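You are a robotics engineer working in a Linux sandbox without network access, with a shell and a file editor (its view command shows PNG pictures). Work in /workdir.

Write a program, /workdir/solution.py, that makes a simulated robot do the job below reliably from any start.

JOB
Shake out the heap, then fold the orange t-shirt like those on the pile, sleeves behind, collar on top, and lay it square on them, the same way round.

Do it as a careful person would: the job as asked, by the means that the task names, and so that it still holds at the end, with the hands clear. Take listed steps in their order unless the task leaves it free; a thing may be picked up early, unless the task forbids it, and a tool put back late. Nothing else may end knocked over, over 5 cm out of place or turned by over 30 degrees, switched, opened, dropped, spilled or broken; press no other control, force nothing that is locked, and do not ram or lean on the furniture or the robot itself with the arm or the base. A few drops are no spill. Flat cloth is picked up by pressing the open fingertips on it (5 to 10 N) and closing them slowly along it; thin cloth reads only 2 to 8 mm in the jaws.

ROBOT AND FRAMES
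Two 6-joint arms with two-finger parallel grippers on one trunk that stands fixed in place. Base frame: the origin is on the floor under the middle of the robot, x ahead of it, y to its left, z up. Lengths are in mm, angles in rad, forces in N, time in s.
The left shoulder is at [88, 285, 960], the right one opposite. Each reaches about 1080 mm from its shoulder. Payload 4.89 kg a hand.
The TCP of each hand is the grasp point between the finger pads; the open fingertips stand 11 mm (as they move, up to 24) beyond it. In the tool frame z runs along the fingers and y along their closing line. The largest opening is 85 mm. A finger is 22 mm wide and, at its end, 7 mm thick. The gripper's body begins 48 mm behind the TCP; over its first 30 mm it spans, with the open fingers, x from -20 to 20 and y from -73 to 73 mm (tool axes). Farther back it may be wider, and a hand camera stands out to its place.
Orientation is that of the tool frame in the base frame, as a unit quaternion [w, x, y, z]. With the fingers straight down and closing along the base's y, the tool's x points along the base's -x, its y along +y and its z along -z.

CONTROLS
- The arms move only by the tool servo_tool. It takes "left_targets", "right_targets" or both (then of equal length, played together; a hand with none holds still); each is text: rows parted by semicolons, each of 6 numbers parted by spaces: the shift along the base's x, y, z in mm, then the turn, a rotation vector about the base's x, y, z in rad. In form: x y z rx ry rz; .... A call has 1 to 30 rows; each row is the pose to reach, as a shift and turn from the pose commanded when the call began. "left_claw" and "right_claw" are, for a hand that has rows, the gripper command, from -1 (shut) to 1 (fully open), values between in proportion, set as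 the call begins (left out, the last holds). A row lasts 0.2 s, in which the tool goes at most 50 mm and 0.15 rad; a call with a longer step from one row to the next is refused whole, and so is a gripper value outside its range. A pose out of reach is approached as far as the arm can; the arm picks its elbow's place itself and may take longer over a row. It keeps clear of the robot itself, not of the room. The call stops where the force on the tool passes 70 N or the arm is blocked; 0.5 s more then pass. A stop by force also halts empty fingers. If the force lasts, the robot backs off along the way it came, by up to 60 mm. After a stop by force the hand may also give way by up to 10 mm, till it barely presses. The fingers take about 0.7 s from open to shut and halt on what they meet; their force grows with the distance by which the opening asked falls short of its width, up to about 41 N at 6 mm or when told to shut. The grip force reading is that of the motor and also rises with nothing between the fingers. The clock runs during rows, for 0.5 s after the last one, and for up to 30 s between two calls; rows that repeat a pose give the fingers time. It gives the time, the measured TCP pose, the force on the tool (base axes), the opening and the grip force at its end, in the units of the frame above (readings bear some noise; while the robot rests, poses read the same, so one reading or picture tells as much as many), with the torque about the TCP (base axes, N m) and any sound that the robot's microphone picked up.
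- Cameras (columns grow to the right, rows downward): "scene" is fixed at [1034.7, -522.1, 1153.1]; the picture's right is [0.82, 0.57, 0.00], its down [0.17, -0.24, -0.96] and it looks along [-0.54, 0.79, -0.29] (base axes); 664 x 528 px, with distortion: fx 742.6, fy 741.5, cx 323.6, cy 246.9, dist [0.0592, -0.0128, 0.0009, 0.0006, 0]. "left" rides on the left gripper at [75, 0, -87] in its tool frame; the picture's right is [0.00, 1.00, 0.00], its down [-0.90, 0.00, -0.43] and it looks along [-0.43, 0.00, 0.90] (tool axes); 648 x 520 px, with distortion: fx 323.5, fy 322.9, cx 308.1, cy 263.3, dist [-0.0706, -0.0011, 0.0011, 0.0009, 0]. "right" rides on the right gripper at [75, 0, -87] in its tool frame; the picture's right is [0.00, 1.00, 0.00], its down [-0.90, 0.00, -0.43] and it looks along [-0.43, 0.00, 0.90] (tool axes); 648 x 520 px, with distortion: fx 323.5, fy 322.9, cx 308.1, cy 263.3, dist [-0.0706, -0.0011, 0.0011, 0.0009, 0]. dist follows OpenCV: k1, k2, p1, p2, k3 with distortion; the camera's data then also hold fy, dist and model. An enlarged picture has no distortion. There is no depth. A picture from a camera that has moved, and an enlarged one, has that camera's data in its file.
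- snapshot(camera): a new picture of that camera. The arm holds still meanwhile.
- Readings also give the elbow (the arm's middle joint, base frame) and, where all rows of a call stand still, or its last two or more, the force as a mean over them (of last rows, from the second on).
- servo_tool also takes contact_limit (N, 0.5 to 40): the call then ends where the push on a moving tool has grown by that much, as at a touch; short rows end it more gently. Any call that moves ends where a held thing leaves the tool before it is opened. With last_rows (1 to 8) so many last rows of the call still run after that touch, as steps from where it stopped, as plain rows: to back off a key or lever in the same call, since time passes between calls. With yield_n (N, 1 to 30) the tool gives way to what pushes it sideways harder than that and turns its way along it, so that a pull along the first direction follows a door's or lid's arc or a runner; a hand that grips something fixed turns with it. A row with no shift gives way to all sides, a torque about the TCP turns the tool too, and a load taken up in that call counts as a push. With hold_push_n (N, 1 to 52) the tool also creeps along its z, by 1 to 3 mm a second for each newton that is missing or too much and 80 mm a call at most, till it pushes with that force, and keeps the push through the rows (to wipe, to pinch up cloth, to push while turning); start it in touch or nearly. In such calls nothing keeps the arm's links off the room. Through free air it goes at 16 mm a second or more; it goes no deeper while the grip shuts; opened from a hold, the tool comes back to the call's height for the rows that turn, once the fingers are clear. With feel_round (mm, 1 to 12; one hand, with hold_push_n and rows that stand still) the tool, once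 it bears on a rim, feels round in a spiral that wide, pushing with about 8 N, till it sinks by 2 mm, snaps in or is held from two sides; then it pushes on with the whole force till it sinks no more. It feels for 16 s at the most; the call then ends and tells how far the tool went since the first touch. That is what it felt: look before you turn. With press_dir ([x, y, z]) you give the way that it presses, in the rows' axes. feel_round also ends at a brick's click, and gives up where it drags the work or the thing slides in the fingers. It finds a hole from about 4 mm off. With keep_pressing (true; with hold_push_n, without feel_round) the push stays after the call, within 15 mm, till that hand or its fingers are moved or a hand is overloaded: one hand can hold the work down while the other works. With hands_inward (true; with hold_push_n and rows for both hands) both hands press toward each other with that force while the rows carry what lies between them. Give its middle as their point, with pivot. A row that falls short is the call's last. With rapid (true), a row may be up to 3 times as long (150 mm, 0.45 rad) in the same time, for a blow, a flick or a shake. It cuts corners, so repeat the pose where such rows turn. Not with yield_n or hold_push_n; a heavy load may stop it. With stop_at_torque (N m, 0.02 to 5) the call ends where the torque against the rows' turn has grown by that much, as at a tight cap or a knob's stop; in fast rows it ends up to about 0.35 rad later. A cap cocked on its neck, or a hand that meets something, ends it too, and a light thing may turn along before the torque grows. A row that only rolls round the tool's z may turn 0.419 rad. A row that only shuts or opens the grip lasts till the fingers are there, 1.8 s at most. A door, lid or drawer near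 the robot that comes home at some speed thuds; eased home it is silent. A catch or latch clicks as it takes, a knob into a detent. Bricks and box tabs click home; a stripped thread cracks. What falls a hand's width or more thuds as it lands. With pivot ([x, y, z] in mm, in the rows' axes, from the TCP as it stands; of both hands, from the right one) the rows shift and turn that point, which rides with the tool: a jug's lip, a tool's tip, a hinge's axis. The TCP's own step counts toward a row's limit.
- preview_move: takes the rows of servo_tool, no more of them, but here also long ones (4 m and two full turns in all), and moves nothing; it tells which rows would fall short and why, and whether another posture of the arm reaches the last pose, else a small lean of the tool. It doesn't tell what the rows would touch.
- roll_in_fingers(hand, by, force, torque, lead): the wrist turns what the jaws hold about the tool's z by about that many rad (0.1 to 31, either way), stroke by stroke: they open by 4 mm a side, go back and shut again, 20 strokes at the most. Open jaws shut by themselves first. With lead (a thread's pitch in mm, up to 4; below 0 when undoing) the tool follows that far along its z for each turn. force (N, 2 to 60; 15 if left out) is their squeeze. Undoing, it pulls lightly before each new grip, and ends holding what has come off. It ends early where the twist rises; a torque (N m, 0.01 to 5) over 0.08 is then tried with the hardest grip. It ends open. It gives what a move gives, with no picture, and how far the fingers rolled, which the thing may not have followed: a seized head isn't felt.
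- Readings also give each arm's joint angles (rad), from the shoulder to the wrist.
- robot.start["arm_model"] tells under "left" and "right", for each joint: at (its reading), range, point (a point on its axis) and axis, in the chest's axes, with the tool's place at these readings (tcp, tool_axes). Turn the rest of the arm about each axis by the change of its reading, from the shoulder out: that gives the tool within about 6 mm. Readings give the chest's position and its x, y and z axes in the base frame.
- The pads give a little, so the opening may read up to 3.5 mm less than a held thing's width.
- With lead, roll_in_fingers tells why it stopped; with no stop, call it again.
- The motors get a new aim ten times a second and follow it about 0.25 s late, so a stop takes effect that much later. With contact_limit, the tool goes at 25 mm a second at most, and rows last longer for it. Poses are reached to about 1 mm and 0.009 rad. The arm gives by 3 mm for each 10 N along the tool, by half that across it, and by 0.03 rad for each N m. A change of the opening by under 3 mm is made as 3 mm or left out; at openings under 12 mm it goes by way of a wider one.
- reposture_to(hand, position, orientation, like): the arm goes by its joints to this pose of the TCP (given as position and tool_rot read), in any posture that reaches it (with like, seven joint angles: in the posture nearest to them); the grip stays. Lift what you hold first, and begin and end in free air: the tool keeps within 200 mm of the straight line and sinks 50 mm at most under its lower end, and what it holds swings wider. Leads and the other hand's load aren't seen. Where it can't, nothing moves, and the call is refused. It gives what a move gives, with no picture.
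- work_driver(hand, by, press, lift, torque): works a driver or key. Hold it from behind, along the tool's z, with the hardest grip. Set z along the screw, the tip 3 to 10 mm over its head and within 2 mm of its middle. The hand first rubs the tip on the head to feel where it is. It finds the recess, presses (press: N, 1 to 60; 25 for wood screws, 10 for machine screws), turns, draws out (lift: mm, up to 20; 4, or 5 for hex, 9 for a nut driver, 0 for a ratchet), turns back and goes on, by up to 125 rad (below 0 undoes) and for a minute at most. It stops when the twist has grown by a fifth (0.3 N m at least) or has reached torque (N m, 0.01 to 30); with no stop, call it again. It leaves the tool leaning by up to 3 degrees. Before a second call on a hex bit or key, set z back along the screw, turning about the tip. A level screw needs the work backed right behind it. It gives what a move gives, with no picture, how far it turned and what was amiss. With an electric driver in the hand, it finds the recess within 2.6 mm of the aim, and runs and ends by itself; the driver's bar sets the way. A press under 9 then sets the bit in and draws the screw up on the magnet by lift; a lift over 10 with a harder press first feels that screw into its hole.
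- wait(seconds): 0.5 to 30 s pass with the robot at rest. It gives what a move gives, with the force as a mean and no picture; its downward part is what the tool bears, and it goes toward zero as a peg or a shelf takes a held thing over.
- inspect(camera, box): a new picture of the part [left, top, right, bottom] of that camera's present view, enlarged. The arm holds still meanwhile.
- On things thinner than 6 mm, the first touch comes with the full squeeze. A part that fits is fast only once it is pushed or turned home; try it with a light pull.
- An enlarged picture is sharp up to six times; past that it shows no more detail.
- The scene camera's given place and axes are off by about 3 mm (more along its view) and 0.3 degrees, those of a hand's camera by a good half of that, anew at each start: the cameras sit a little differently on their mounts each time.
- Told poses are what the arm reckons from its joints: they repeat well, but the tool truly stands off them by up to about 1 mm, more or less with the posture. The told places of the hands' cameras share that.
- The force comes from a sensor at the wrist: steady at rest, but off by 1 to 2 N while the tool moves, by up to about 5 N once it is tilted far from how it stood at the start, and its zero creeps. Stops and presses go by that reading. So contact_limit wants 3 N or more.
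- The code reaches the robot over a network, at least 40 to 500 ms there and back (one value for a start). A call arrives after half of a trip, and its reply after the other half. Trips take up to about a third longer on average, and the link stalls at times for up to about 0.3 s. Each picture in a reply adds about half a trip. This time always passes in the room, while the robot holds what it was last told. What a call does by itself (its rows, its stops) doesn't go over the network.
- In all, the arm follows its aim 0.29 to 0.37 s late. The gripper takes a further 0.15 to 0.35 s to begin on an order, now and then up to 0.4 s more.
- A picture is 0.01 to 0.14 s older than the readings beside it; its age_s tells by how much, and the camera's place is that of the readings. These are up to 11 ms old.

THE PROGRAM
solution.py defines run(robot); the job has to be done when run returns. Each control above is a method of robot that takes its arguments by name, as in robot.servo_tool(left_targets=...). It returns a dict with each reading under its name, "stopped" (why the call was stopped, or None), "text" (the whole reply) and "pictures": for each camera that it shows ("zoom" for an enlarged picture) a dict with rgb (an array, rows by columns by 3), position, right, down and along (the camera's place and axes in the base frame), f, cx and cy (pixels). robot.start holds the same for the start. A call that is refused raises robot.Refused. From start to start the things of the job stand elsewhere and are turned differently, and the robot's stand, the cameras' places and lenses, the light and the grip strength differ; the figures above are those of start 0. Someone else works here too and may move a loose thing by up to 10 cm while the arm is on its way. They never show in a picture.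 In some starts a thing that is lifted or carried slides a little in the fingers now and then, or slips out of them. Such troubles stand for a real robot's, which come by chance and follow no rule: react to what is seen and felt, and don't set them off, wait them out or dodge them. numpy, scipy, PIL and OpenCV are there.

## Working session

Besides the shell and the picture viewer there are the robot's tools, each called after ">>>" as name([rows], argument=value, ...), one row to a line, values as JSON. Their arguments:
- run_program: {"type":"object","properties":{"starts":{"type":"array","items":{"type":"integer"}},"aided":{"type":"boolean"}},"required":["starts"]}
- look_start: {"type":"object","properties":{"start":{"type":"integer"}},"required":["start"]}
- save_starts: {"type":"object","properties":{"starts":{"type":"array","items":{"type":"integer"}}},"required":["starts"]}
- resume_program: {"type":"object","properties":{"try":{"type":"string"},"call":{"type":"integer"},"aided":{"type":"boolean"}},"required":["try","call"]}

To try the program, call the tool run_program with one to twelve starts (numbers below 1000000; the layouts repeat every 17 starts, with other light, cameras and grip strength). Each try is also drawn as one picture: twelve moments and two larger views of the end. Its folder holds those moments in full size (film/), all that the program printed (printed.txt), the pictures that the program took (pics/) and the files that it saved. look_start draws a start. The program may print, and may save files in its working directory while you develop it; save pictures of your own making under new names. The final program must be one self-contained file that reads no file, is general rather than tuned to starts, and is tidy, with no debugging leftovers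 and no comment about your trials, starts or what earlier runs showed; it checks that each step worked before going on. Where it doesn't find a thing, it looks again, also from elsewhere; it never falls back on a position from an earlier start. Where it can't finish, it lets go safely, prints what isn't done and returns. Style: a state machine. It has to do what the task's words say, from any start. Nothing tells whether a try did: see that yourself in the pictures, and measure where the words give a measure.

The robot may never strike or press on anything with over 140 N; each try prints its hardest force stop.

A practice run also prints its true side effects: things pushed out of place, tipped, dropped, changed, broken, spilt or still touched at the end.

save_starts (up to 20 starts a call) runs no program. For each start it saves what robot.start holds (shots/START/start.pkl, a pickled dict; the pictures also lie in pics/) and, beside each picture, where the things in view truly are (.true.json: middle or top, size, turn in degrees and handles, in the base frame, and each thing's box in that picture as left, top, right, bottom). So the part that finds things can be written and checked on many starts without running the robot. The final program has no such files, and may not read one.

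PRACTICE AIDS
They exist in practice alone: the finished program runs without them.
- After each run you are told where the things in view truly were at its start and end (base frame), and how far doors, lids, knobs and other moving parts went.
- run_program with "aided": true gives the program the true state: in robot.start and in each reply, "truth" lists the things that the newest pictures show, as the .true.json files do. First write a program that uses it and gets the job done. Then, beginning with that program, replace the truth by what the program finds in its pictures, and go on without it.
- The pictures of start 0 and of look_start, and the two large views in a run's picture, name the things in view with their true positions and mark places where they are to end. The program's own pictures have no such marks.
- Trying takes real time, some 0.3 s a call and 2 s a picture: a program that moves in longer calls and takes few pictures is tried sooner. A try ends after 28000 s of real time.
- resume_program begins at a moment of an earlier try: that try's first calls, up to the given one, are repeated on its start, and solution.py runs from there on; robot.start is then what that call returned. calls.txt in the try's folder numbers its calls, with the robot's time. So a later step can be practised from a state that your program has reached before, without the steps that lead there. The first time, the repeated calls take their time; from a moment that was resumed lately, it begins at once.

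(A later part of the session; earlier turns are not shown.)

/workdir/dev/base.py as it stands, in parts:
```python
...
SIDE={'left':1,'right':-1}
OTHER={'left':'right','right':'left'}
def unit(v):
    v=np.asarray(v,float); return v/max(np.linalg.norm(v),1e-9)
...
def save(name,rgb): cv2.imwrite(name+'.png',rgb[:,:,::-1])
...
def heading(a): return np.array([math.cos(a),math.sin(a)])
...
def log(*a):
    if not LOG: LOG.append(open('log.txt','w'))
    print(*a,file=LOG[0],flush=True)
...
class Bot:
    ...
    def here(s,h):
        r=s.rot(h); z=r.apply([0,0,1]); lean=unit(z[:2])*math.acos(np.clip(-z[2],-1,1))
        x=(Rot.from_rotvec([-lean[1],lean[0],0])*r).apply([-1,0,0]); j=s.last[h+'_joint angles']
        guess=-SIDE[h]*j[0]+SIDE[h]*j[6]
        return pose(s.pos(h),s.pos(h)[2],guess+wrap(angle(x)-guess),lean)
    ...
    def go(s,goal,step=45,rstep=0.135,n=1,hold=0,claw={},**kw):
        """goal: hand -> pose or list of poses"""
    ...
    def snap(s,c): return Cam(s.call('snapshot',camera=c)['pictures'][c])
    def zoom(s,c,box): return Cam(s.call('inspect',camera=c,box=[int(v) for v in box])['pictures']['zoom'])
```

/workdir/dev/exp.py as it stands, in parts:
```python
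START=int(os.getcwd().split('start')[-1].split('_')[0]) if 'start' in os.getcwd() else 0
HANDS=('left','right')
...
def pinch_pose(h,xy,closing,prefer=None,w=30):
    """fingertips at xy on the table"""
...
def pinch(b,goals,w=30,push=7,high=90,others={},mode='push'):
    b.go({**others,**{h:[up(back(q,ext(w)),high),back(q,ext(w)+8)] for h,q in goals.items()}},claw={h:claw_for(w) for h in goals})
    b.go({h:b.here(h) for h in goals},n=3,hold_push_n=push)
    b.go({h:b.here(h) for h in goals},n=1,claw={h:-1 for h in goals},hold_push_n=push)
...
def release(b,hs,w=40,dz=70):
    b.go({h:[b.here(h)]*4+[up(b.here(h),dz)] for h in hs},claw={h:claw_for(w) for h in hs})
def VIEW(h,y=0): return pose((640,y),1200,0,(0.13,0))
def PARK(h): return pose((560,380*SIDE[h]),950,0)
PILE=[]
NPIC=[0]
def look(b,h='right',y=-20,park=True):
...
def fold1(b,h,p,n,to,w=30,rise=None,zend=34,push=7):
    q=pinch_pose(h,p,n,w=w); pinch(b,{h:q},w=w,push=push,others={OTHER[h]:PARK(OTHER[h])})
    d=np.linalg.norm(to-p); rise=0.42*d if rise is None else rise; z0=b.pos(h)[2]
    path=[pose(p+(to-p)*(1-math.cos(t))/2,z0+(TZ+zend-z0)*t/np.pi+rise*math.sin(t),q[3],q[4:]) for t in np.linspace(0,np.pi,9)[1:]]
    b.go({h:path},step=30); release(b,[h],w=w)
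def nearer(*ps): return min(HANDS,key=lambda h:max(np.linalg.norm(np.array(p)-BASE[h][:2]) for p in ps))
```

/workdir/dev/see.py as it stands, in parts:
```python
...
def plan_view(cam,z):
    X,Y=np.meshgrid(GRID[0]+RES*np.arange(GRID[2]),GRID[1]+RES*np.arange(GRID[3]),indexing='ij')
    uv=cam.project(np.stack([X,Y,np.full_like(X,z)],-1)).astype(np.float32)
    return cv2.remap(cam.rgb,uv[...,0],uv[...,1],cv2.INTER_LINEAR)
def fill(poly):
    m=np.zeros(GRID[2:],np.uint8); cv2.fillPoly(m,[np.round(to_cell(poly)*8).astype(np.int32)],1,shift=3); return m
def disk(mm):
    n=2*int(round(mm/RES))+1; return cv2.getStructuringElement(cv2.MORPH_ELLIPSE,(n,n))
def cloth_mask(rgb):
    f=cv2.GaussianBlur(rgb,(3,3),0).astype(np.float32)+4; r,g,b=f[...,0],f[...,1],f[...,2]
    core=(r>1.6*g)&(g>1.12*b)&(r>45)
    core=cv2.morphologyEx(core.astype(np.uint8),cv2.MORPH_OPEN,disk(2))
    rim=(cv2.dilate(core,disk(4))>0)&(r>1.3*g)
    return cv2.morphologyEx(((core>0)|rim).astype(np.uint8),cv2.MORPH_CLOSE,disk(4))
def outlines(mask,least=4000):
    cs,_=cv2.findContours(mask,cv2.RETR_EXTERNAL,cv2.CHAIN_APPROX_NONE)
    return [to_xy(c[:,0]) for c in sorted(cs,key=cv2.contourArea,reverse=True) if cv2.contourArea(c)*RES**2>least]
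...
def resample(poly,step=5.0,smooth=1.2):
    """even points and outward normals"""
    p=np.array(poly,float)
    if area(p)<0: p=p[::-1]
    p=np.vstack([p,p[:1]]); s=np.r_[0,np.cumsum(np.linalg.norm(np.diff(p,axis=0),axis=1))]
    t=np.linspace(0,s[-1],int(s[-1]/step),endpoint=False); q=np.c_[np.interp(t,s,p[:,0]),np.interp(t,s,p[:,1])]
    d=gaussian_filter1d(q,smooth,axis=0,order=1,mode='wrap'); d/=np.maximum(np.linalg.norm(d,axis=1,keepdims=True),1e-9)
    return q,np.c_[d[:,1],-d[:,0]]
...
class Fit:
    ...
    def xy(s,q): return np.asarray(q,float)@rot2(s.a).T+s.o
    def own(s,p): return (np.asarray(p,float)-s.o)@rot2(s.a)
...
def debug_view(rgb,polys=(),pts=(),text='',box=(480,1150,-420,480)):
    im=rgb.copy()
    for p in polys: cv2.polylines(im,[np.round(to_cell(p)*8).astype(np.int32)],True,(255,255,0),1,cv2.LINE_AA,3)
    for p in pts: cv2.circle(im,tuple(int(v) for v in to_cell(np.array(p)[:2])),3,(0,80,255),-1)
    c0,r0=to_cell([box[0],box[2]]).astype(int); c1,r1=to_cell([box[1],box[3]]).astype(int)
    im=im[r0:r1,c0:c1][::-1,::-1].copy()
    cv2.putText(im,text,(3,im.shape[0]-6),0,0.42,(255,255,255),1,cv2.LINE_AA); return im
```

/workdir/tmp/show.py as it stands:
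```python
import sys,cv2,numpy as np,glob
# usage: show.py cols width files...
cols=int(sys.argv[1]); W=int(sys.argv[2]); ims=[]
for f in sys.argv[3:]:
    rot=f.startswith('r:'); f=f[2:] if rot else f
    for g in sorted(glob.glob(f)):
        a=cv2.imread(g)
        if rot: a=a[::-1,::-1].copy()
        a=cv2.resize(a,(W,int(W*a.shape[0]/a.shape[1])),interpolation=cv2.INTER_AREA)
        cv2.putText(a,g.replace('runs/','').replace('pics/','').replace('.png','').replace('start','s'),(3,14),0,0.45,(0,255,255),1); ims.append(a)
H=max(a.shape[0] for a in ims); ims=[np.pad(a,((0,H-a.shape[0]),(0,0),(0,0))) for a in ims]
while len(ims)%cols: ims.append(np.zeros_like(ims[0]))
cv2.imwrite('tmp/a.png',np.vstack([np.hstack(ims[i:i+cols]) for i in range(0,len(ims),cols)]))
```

View /workdir/tmp/a.png

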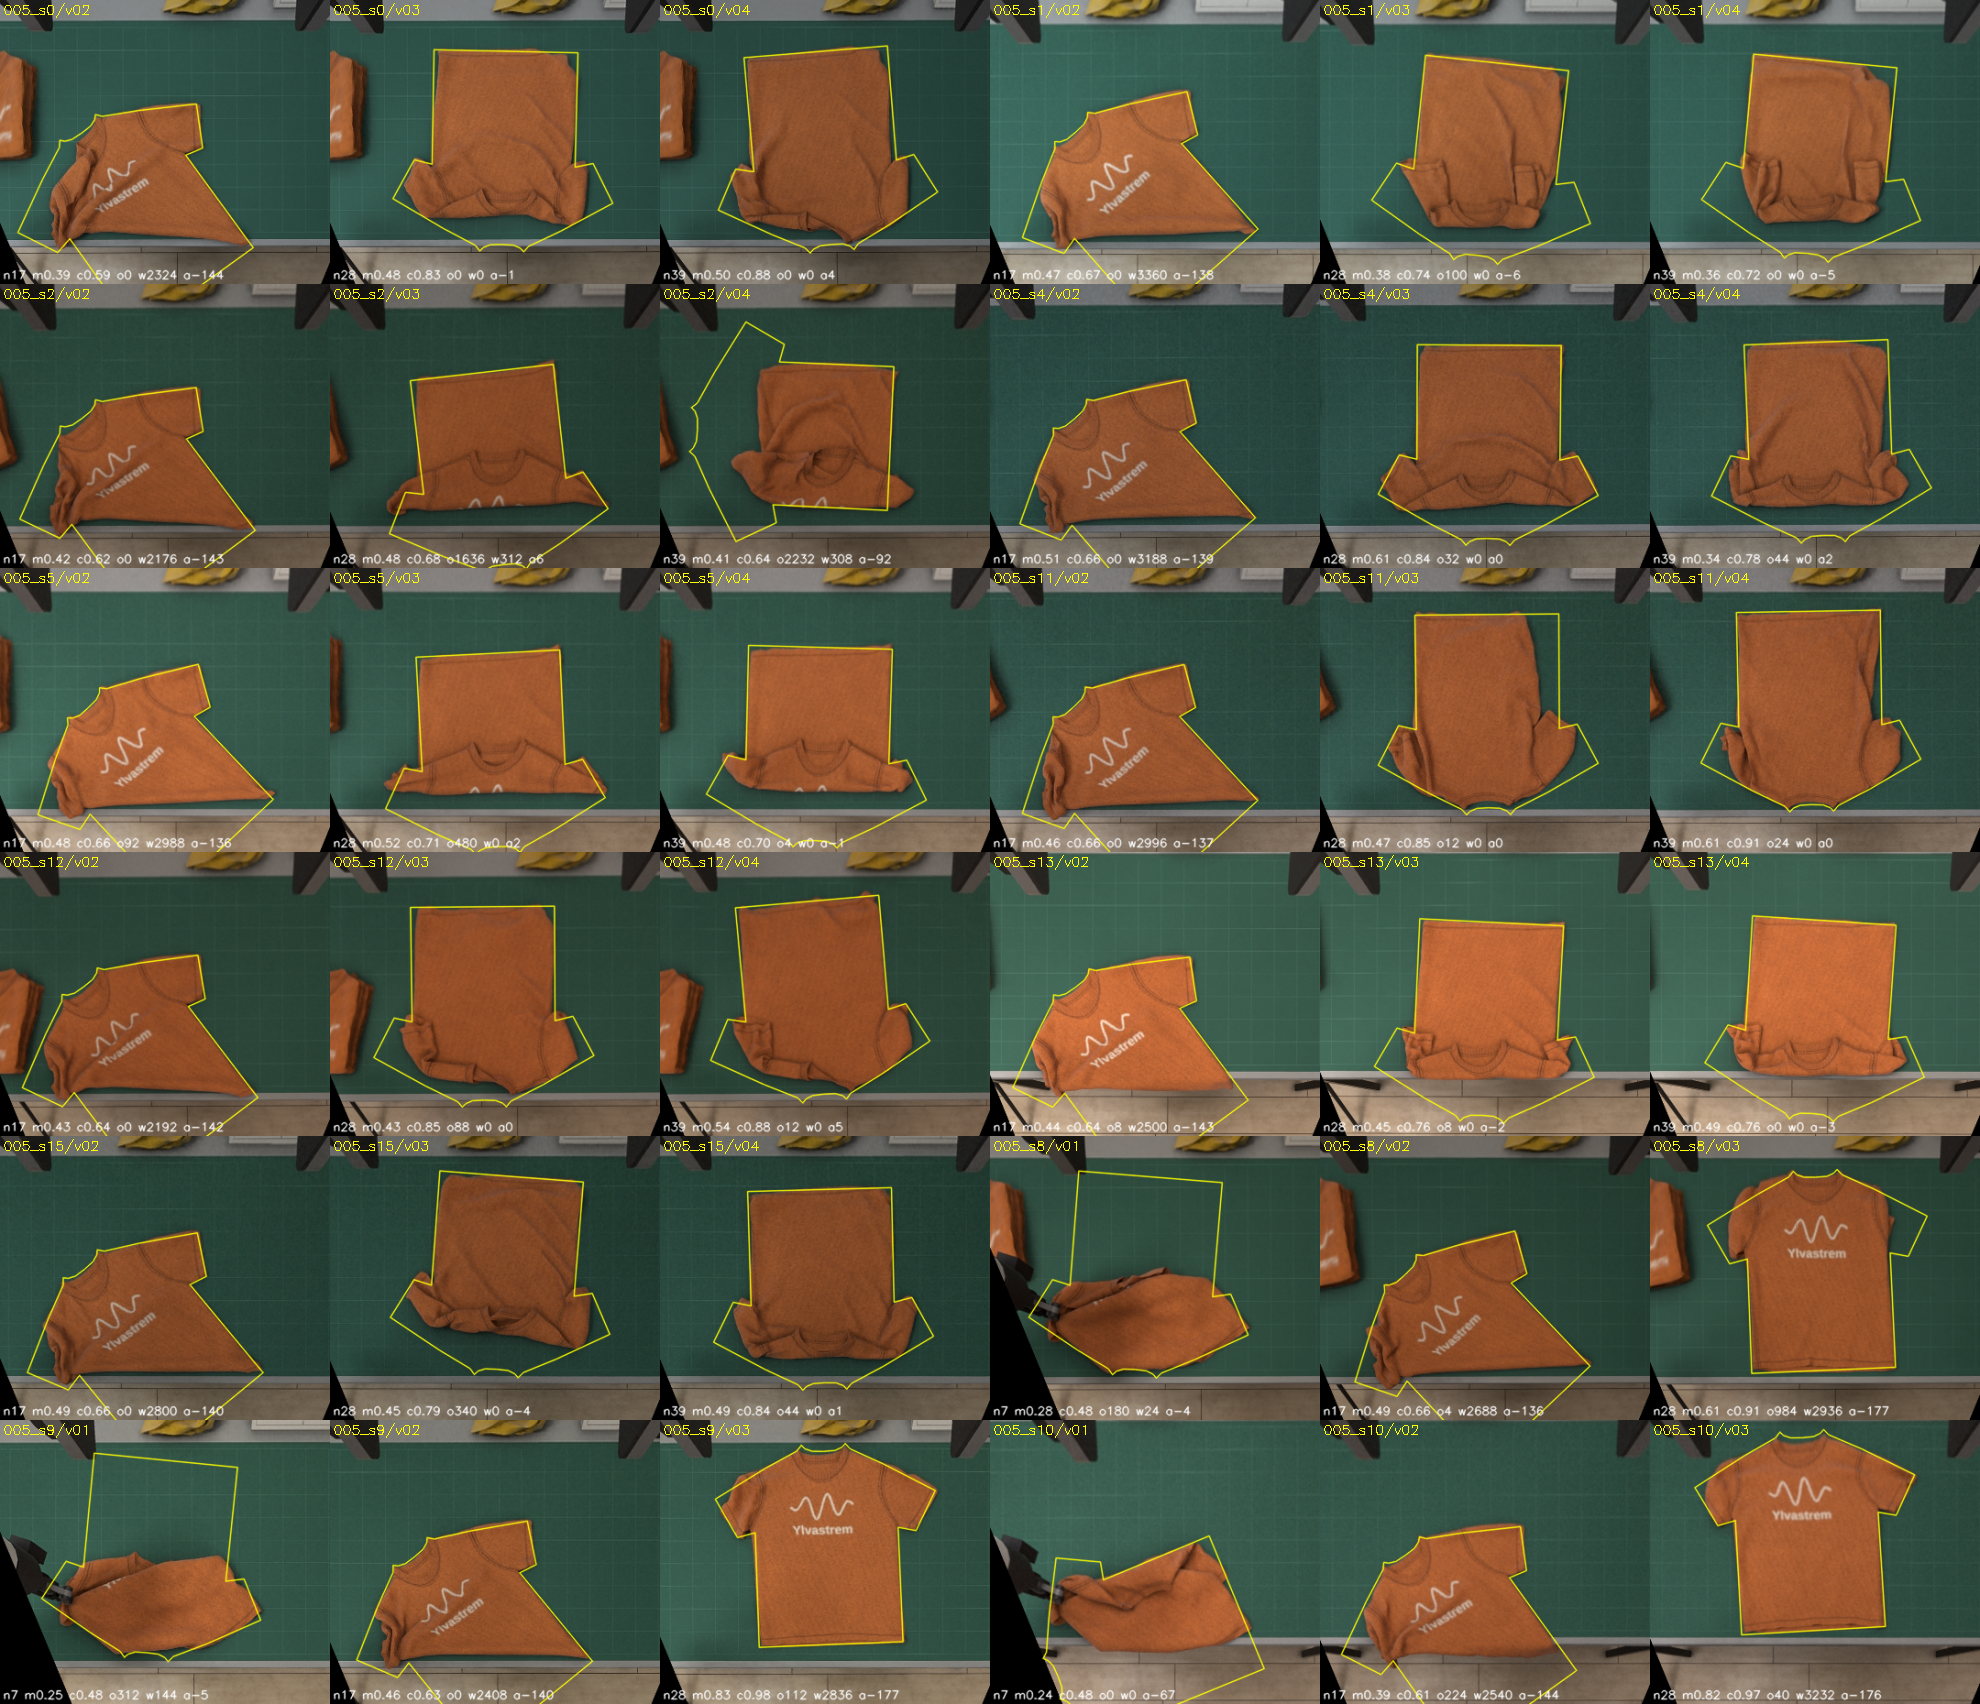

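```bash
cd /workdir; cat dev/base.py dev/see.py dev/exp.py > solution.py; cat >> solution.py <<'E'
def look2(b,f,h='right'):
    b.go({h:VIEW(h,-20),OTHER[h]:PARK(OTHER[h])},claw={h:1})
    c=b.zoom(h,[130,40,490,353]); v=plan_view(c,738)
    NPIC[0]+=1; save('v%02d'%NPIC[0],debug_view(v,[f.xy([(0,95),(437,95),(437,-95),(0,-95)])],text='n%d'%b.n,box=(540,1120,-280,280)))
def side_move(b,f,q,s,F=92,**kw):
    p=f.xy(np.array(q)*[1,s]); to=f.xy([q[0],s*(2*F-q[1])]); fold1(b,nearer(p,to),p,unit(p-to),to,**kw)
def run(robot):
    b=Bot(robot); log('wall',time.time())
    PILE.append(np.array([[600,400],[1100,400],[1100,700],[600,700.]]))
    f=look(b)
    if START==9:
        side_move(b,f,(125,218),1); look2(b,f)
        side_move(b,f,(415,150),1); look2(b,f)
        side_move(b,f,(415,150),-1); look2(b,f)
        side_move(b,f,(140,200),-1); look2(b,f)
    else:
        side_move(b,f,(270,150),1); look2(b,f)
        side_move(b,f,(140,205),1); look2(b,f)
        side_move(b,f,(350,150),-1); look2(b,f)
        side_move(b,f,(140,200),-1); look2(b,f)
    p=f.xy((428,0)); to=f.xy((60,0)); fold1(b,'left',p,unit(p-to),to,zend=48,rise=170); look2(b,f)
E
```

```text
(no output)
```

>>> resume_program(try="005_start9", call=28, aided=true)

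```text
start 9: the program ran to its end; ended at 188 s after 37 calls; force stops 0; side effects: none; picture: runs/006_start9/film.png
truly, at the start (base frame, mm): orange t-shirt middle [863.0, 207.0, 762.0], its own corners (two of the hem, then the upper outer ends) [[789.0, 235.0, 731.0], [859.0, 213.0, 731.0], [869.0, 97.0, 731.0], [844.0, 300.0, 731.0]], the middle of its top edge [931.0, 153.0, 735.0], 21% lying open; folded orange t-shirt middle [788.0, 544.0, 761.0], turned -87.0 degrees; folded orange t-shirt middle [799.0, 538.0, 740.0], turned -90.0 degrees
truly, at the end (base frame, mm): orange t-shirt middle [906.0, -3.0, 744.0], its own corners (two of the hem, then the upper outer ends) [[901.0, -36.0, 759.0], [857.0, -28.0, 747.0], [964.0, 34.0, 742.0], [931.0, -15.0, 746.0]], the middle of its top edge [1043.0, 1.0, 732.0], 33% lying open; folded orange t-shirt middle [788.0, 544.0, 761.0], turned -87.0 degrees; folded orange t-shirt middle [799.0, 538.0, 740.0], turned -90.0 degrees
```

>>> resume_program(try="005_start10", call=28, aided=true)

```text
start 10: the program ran to its end; ended at 172 s after 37 calls; force stops 0; side effects: none; picture: runs/007_start10/film.png
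truly, at the start (base frame, mm): orange t-shirt middle [834.0, 241.0, 762.0], its own corners (two of the hem, then the upper outer ends) [[755.0, 241.0, 731.0], [828.0, 245.0, 731.0], [879.0, 140.0, 731.0], [784.0, 321.0, 731.0]], the middle of its top edge [917.0, 214.0, 735.0], 20% lying open
truly, at the end (base frame, mm): orange t-shirt middle [954.0, 26.0, 742.0], its own corners (two of the hem, then the upper outer ends) [[944.0, 2.0, 741.0], [967.0, -3.0, 761.0], [920.0, -161.0, 741.0], [905.0, 208.0, 731.0]], the middle of its top edge [1061.0, 38.0, 732.0], 41% lying open; folded orange t-shirt middle [901.0, 557.0, 761.0], turned -109.0 degrees; folded orange t-shirt middle [908.0, 548.0, 740.0], turned -111.0 degrees
```

```bash
cd /workdir; head -1 runs/00[67]*/log.txt; cut -c1-150 runs/006_start9/log.txt | grep -v truth | head -24; tail -3 runs/006_start9/log.txt | cut -c1-100; tail -3 runs/007_start10/log.txt | cut -c1-100; python3 tmp/show.py 6 330 'runs/00[67]*/v0*.png'
```

```text
==> runs/006_start9/log.txt <==
wall 1798195055.3399158

==> runs/007_start10/log.txt <==
wall 1798195911.5831375
wall 1798195055.3399158
1 servo real 1 t 88.6  L [560, 380, 950] y-0.00 l0.00 F[0.9, -0.3, -0.2] w40.0 R [640, -20, 1200] y0.00 l0.13 F[-0.1, 0.5, -0.1] w85.2
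look n2 m0.83 c0.98 o144 w2852 a-177 [1066, 3]
3 servo real 6 t 93.3  L [560, 380, 949] y0.00 l0.00 F[0.8, -0.3, 0.0] w40.0 R [950, -220, 762] y0.04 l0.00 F[0.3, 0.8, 0.3] w30.5
4 servo real 14 t 94.9  R [950, -220, 756] y0.04 l0.00 F[-1.0, 0.8, 5.4] w30.5
5 servo real 49 t 101.0  R [951, -220, 756] y0.04 l0.01 F[-0.2, -0.2, 7.6] w3.2
6 servo real 71 t 105.2  R [939, 32, 761] y0.04 l0.30 F[-0.3, 0.2, 3.5] w2.8
7 servo real 87 t 108.1  R [938, 32, 829] y0.04 l0.32 F[-0.5, 0.6, 0.0] w30.0
8 servo real 93 t 111.3  L [560, 380, 950] y0.00 l0.00 F[1.2, 0.1, 0.8] w40.0 R [640, -20, 1200] y0.00 l0.13 F[-0.1, 0.9, -0.1] w85.2
10 servo real 97 t 115.3  L [560, 380, 950] y-0.01 l0.01 F[0.8, 0.2, -0.3] w40.0 R [658, -163, 762] y0.04 l0.01 F[-0.2, -0.2, 0.5] w29.5
11 servo real 99 t 117.1  R [658, -163, 755] y0.04 l0.01 F[0.2, 0.5, 0.5] w29.5
12 servo real 101 t 119.0  R [658, -163, 754] y0.04 l0.01 F[-1.5, 0.0, 4.7] w0.0
13 servo real 105 t 121.6  R [653, -47, 762] y0.04 l0.00 F[0.0, 0.0, 0.1] w0.0
14 servo real 111 t 124.5  R [652, -48, 832] y0.04 l0.00 F[-0.1, 0.5, -0.5] w30.0
15 servo real 112 t 127.3  L [560, 380, 951] y0.00 l0.00 F[0.6, -0.5, -0.2] w40.0 R [640, -20, 1201] y0.00 l0.13 F[0.1, 1.2, -0.2] w85.2
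17 servo real 118 t 131.5  L [645, 136, 762] y0.04 l0.00 F[0.6, -0.1, -0.4] w30.0 R [560, -380, 950] y0.00 l0.00 F[0.3, 0.7, -0.2] w85.2
18 servo real 127 t 133.2  L [646, 136, 756] y0.04 l0.01 F[-0.6, 0.3, 7.1] w30.0
19 servo real 135 t 135.0  L [645, 136, 756] y0.04 l0.01 F[0.1, -0.4, 7.1] w2.0
20 servo real 148 t 137.7  L [649, 21, 761] y0.04 l0.01 F[0.7, 0.4, 0.2] w2.0
21 servo real 161 t 140.4  L [650, 21, 830] y0.04 l0.01 F[0.1, -0.1, 0.4] w30.0
22 servo real 163 t 144.3  L [561, 379, 951] y-0.00 l0.01 F[1.3, 0.6, 0.3] w30.0 R [640, -20, 1200] y0.00 l0.12 F[0.0, 0.6, -0.2] w85.2
24 servo real 172 t 149.4  L [918, 198, 761] y0.04 l0.00 F[0.8, 0.0, 0.8] w30.0 R [560, -380, 949] y-0.00 l0.01 F[0.1, 0.2, 0.2] w85.2
25 servo real 181 t 151.0  L [918, 198, 756] y0.04 l0.00 F[-0.2, -0.5, 6.0] w30.0
26 servo real 204 t 154.7  L [918, 198, 757] y0.04 l0.00 F[2.1, -1.3, 7.4] w4.0
35 servo real 326 t 182.7  L [1005, 2, 844] y-1.53 l0.57 F[0.9, 0.5, -2.0] w30.5
36 servo real 330 t 186.7  L [559, 379, 950] y0.00 l0.00 F[0.5, 0.4, -0.6] w30.5 R [640, -20, 1200] 
   truth {'centre': [906, -3, 744], 'top_z': 789, 'own_corners': [[901, -36, 759], [857, -28, 747], 
35 servo real 155 t 167.4  L [1035, 25, 845] y-1.51 l0.70 F[1.0, -2.1, -0.2] w29.6
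36 servo real 159 t 171.9  L [561, 379, 950] y-0.00 l0.01 F[-0.3, 0.2, 0.4] w29.6 R [640, -21, 1200]
   truth {'centre': [954, 26, 742], 'top_z': 782, 'own_corners': [[944, 2, 741], [967, -3, 761], [92
```

View /workdir/tmp/a.png

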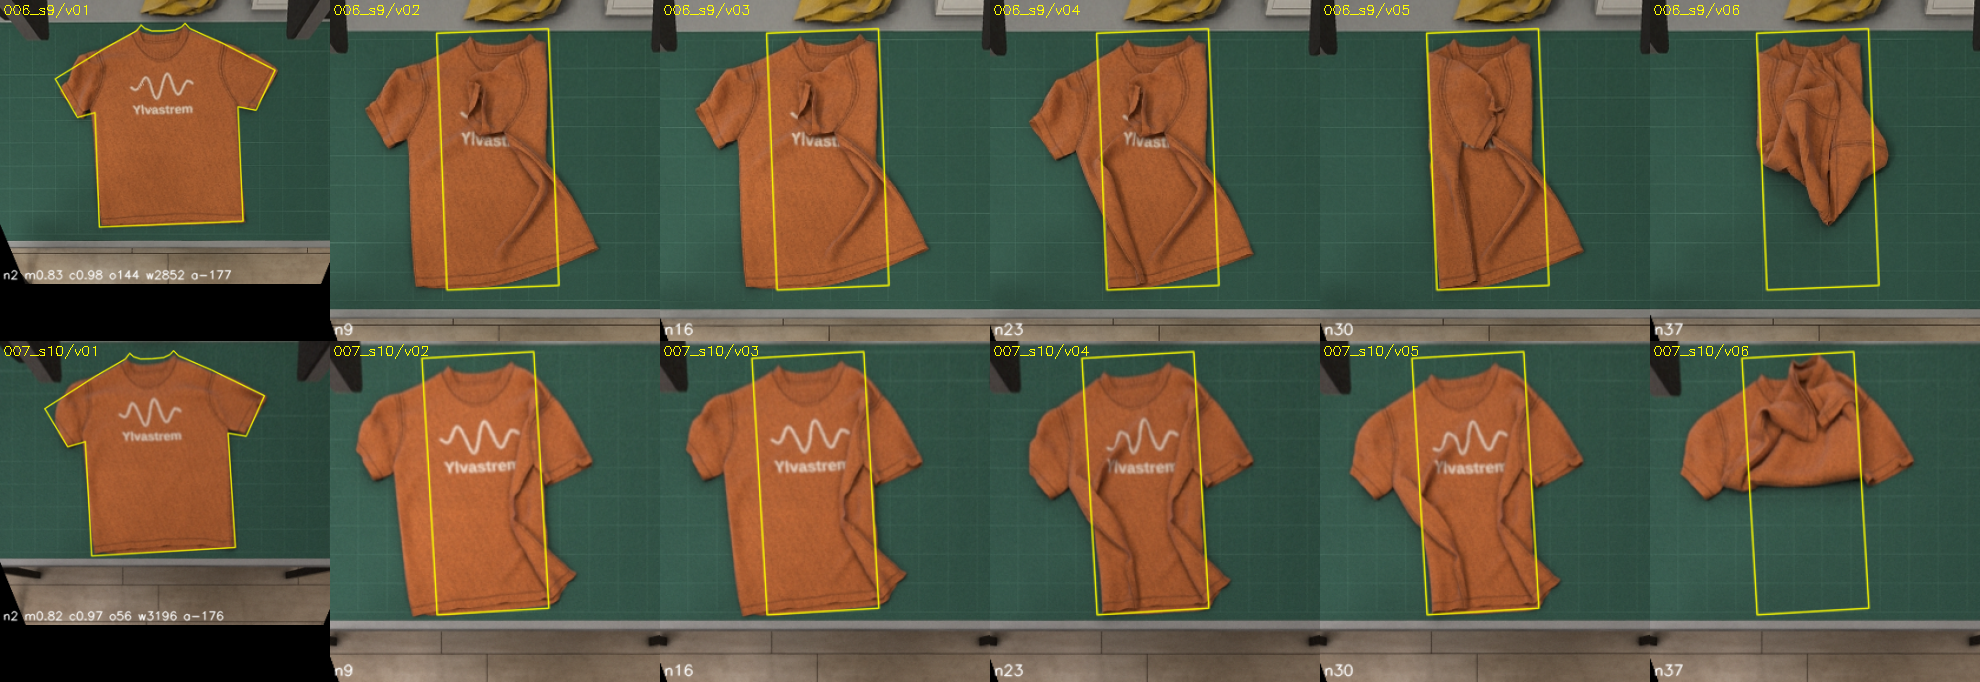

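```bash
cd /workdir; cat >> dev/exp.py <<'E'
def look2(b,f,h='right',y=-20,box=(540,1120,-280,280),z=738):
    b.go({h:VIEW(h,y),OTHER[h]:PARK(OTHER[h])},claw={h:1})
    c=b.zoom(h,[130,40,490,353]); v=plan_view(c,z); m=cloth_mask(v)
    for p in PILE: m[cv2.dilate(fill(p),disk(30))>0]=0
    NPIC[0]+=1; save('v%02d'%NPIC[0],debug_view(v,[f.xy([(0,95),(437,95),(437,-95),(0,-95)])],text='n%d'%b.n,box=box))
    return resample(outlines(m)[0],3)[0]
def side_move(b,f,p,q,s,F=92,**kw):
    to=f.xy([q[0],s*(2*F-q[1])]); fold1(b,nearer(p,to),p,f.xy([0,s])-f.o,to,**kw)
def extreme(f,o,way,inward):
    q=f.own(o); return f.xy(q[np.argmax(q@unit(way))]+inward)
E
cat dev/base.py dev/see.py dev/exp.py > solution.py; cat >> solution.py <<'E'
def run(robot):
    b=Bot(robot); log('wall',time.time())
    PILE.append(np.array([[600,400],[1100,400],[1100,700],[600,700.]]))
    f=look(b); o=f.outline
    log('fit',f.a,f.o)
    for s in (1,-1):
        side_move(b,f,extreme(f,o,(1,s),(-20,-8*s)),(417,149),s)
    o=look2(b,f)
    for s in (-1,1):
        side_move(b,f,extreme(f,o,(0,s),(18,-14*s)),(128,224),s,zend=38,rise=85)
    o=look2(b,f)
    g={}
    for h in HANDS:
        s=-SIDE[h]; q=f.own(o); e=q[(np.abs(q[:,1]-s*68)<10)][:,0].max()
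        g[h]=pinch_pose(h,f.xy((e-12,s*68)),heading(f.a),prefer=-SIDE[h]*1.57,w=40)
    pinch(b,g,w=40)
    b.snap('left'); b.snap('right')
    p0={h:b.here(h) for h in HANDS}; d=-heading(f.a)*375
    path={h:[p0[h]+[*(d*(1-math.cos(t))/2),22*t/np.pi+150*math.sin(t),0,0,0] for t in np.linspace(0,np.pi,11)[1:]] for h in HANDS}
    b.go({h:path[h][:4] for h in HANDS},step=35); b.snap('scene'); b.snap('left')
    b.go({h:path[h][4:] for h in HANDS},step=35); b.snap('scene')
    release(b,HANDS,w=30); look2(b,f); b.snap('scene')
E
```

```text
(no output)
```

>>> resume_program(try="005_start9", call=28, aided=true)

```text
start 9: the program ran to its end; ended at 180 s after 40 calls; force stops 0; side effects: none; picture: runs/008_start9/film.png
truly, at the start (base frame, mm): orange t-shirt middle [863.0, 207.0, 762.0], its own corners (two of the hem, then the upper outer ends) [[789.0, 235.0, 731.0], [859.0, 213.0, 731.0], [869.0, 97.0, 731.0], [844.0, 300.0, 731.0]], the middle of its top edge [931.0, 153.0, 735.0], 21% lying open; folded orange t-shirt middle [788.0, 544.0, 761.0], turned -87.0 degrees; folded orange t-shirt middle [799.0, 538.0, 740.0], turned -90.0 degrees
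truly, at the end (base frame, mm): orange t-shirt middle [944.0, -9.0, 743.0], its own corners (two of the hem, then the upper outer ends) [[1066.0, -3.0, 739.0], [1071.0, -14.0, 732.0], [953.0, 25.0, 746.0], [958.0, -44.0, 745.0]], the middle of its top edge [1026.0, 2.0, 732.0], 27% lying open; folded orange t-shirt middle [788.0, 544.0, 761.0], turned -87.0 degrees; folded orange t-shirt middle [799.0, 538.0, 740.0], turned -90.0 degrees
```

```bash
cd /workdir && ls runs && ls runs/008_start9 && cat runs/008_start9/log.txt | tail -60 && python3 tmp/show.py 4 400 'runs/008_start9/v0*.png'
```

```text
002_start0
003_start0
003_start2
003_start5
003_start8
004_start0
004_start11
004_start12
004_start15
004_start16
004_start2
004_start5
004_start8
005_start0
005_start1
005_start10
005_start11
005_start12
005_start13
005_start15
005_start2
005_start4
005_start5
005_start8
005_start9
006_start9
007_start10
008_start9
calls.txt
film
film.png
log.txt
pics
printed.txt
solution.py
v01.png
v02.png
v03.png
v04.png
wall 1798196222.169525
1 servo real 1 t 88.6  L [560, 380, 950] y-0.00 l0.00 F[0.9, -0.3, -0.2] w40.0 R [640, -20, 1200] y0.00 l0.13 F[-0.1, 0.5, -0.1] w85.2
   truth {'centre': [852, -3, 733], 'top_z': 757, 'own_corners': [[625, 135, 743], [632, -175, 740], [970, -238, 737], [922, 204, 734]], 'lies_open': 0.95, 'neck': [1043, 7, 732]}
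look n2 m0.83 c0.98 o116 w2800 a-177 [1066, 3]
fit 3.1817361253383725 [1065.89163948    3.19113267]
3 servo real 4 t 92.6  L [560, 380, 950] y0.00 l0.00 F[0.4, 0.2, -0.1] w40.0 R [654, -163, 762] y0.04 l0.00 F[0.2, 0.0, 0.1] w30.5
4 servo real 9 t 94.3  R [654, -163, 756] y0.04 l0.00 F[-0.6, 0.5, 5.4] w30.5
5 servo real 16 t 96.3  R [654, -163, 756] y0.04 l0.01 F[0.3, 1.6, 6.3] w2.5
6 servo real 25 t 99.0  R [650, -48, 762] y0.04 l0.01 F[-0.1, 0.1, 1.6] w2.5
7 servo real 34 t 101.9  R [650, -49, 830] y0.04 l0.01 F[0.4, 0.5, -0.6] w30.5
8 servo real 36 t 105.1  L [649, 128, 761] y0.04 l0.00 F[0.5, -0.6, -0.1] w30.0 R [560, -380, 951] y0.00 l0.00 F[0.4, 0.6, -0.3] w30.5
9 servo real 41 t 106.8  L [650, 129, 755] y0.04 l0.00 F[0.2, 0.4, 5.8] w30.0
10 servo real 46 t 108.7  L [650, 128, 756] y0.04 l0.01 F[1.9, -1.2, 7.6] w2.5
11 servo real 54 t 111.5  L [647, 23, 761] y0.04 l0.01 F[1.0, 0.5, 2.1] w2.5
12 servo real 62 t 114.3  L [647, 23, 830] y0.04 l0.01 F[0.7, 0.2, -0.3] w30.5
13 servo real 64 t 117.4  L [559, 380, 950] y-0.00 l0.00 F[0.5, 0.2, -0.1] w30.5 R [640, -19, 1199] y-0.01 l0.13 F[0.1, 1.0, -0.1] w84.8
   truth {'centre': [836, -3, 736], 'top_z': 756, 'own_corners': [[615, 26, 747], [631, -42, 753], [928, -226, 737], [888, 187, 733]], 'lies_open': 0.73, 'neck': [1034, 10, 732]}
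15 servo real 67 t 121.5  L [861, 191, 761] y0.04 l0.01 F[1.5, 0.3, -0.2] w30.5 R [560, -380, 951] y0.00 l0.01 F[-0.1, 0.6, 0.1] w84.8
16 servo real 73 t 123.2  L [861, 191, 756] y0.04 l0.01 F[1.4, 0.9, 5.9] w30.5
17 servo real 79 t 124.8  L [862, 190, 756] y0.04 l0.01 F[1.9, -1.0, 6.4] w2.0
18 servo real 111 t 129.2  L [938, -42, 764] y0.04 l0.32 F[1.4, 0.5, -1.1] w2.0
19 servo real 126 t 132.1  L [939, -41, 834] y0.04 l0.33 F[0.8, -0.3, -2.0] w30.0
20 servo real 131 t 136.2  L [560, 380, 950] y0.00 l0.01 F[0.6, 0.9, 0.2] w30.0 R [900, -217, 761] y0.04 l0.01 F[0.1, 0.3, 0.5] w30.0
21 servo real 134 t 137.8  R [900, -217, 756] y0.04 l0.01 F[-0.9, 0.0, 5.2] w30.5
22 servo real 141 t 140.0  R [900, -216, 756] y0.04 l0.00 F[-1.1, 1.6, 6.5] w1.5
23 servo real 154 t 144.3  R [936, 37, 764] y0.04 l0.30 F[-0.2, 0.1, 1.1] w1.5
24 servo real 163 t 147.2  R [936, 37, 834] y0.04 l0.32 F[-0.1, 0.5, 0.1] w29.5
25 servo real 165 t 150.4  L [560, 380, 950] y-0.00 l0.01 F[0.9, -0.5, 0.6] w30.0 R [639, -20, 1200] y-0.00 l0.13 F[0.0, 0.9, -0.6] w85.2
   truth {'centre': [849, -12, 738], 'top_z': 764, 'own_corners': [[632, -13, 737], [640, -31, 750], [952, 30, 760], [964, -39, 747]], 'lies_open': 0.47, 'neck': [1035, 5, 732]}
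27 servo real 169 t 155.1  L [640, 54, 760] y-1.53 l0.00 F[1.3, 0.3, 0.0] w40.0 R [637, -82, 760] y1.61 l0.01 F[-0.2, 0.4, 0.1] w40.8
28 servo real 174 t 156.8  L [640, 54, 755] y-1.53 l0.01 F[0.9, -0.3, 5.6] w40.5 R [637, -82, 756] y1.61 l0.01 F[0.2, 0.1, 6.9] w41.2
29 servo real 200 t 162.9  L [641, 54, 756] y-1.52 l0.01 F[1.8, -0.3, 6.1] w4.0 R [637, -82, 758] y1.61 l0.01 F[0.7, 1.7, 6.6] w3.5
   truth {'centre': [838, -15, 738], 'top_z': 764, 'own_corners': [[627, -16, 744], [623, -41, 756], [939, 26, 759], [954, -43, 746]], 'lies_open': 0.47, 'neck': [1026, 2, 732]}
   truth {'centre': [838, -15, 738], 'top_z': 764, 'own_corners': [[627, -16, 744], [623, -41, 756], [939, 26, 759], [954, -43, 746]], 'lies_open': 0.47, 'neck': [1026, 2, 732]}
32 servo real 217 t 166.8  L [770, 60, 904] y-1.53 l0.00 F[0.8, 0.1, 0.3] w3.5 R [765, -77, 906] y1.61 l0.00 F[0.2, 0.6, -0.7] w3.5
   truth {'centre': [864, -14, 767], 'top_z': 905, 'own_corners': [[759, -14, 895], [754, -34, 899], [940, 25, 759], [955, -43, 746]], 'lies_open': 0.33, 'neck': [1026, 2, 732]}
   truth {'centre': [864, -14, 767], 'top_z': 905, 'own_corners': [[759, -14, 895], [753, -34, 899], [940, 25, 759], [955, -43, 746]], 'lies_open': 0.33, 'neck': [1026, 2, 732]}
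35 servo real 236 t 171.5  L [1015, 69, 778] y-1.53 l0.45 F[1.2, 0.9, -0.5] w3.5 R [1012, -67, 781] y1.61 l0.45 F[-0.4, 0.7, 0.6] w3.2
   truth {'centre': [942, -9, 745], 'top_z': 779, 'own_corners': [[1028, -10, 773], [1005, -23, 774], [954, 25, 746], [958, -44, 745]], 'lies_open': 0.23, 'neck': [1026, 2, 732]}
37 servo real 249 t 175.0  L [1015, 69, 848] y-1.53 l0.47 F[1.7, -0.5, -1.4] w30.5 R [1012, -67, 850] y1.61 l0.47 F[-0.8, 0.5, 0.5] w30.5
38 servo real 252 t 178.6  L [560, 380, 950] y-0.00 l0.01 F[0.4, -0.5, -0.2] w30.5 R [640, -20, 1200] y-0.00 l0.13 F[0.9, 0.9, -0.3] w84.8
   truth {'centre': [944, -9, 743], 'top_z': 768, 'own_corners': [[1066, -3, 739], [1071, -14, 732], [953, 25, 746], [958, -44, 745]], 'lies_open': 0.27, 'neck': [1026, 2, 732]}
   truth {'centre': [944, -9, 743], 'top_z': 768, 'own_corners': [[1066, -3, 739], [1071, -14, 732], [953, 25, 746], [958, -44, 745]], 'lies_open': 0.27, 'neck': [1026, 2, 732]}
```

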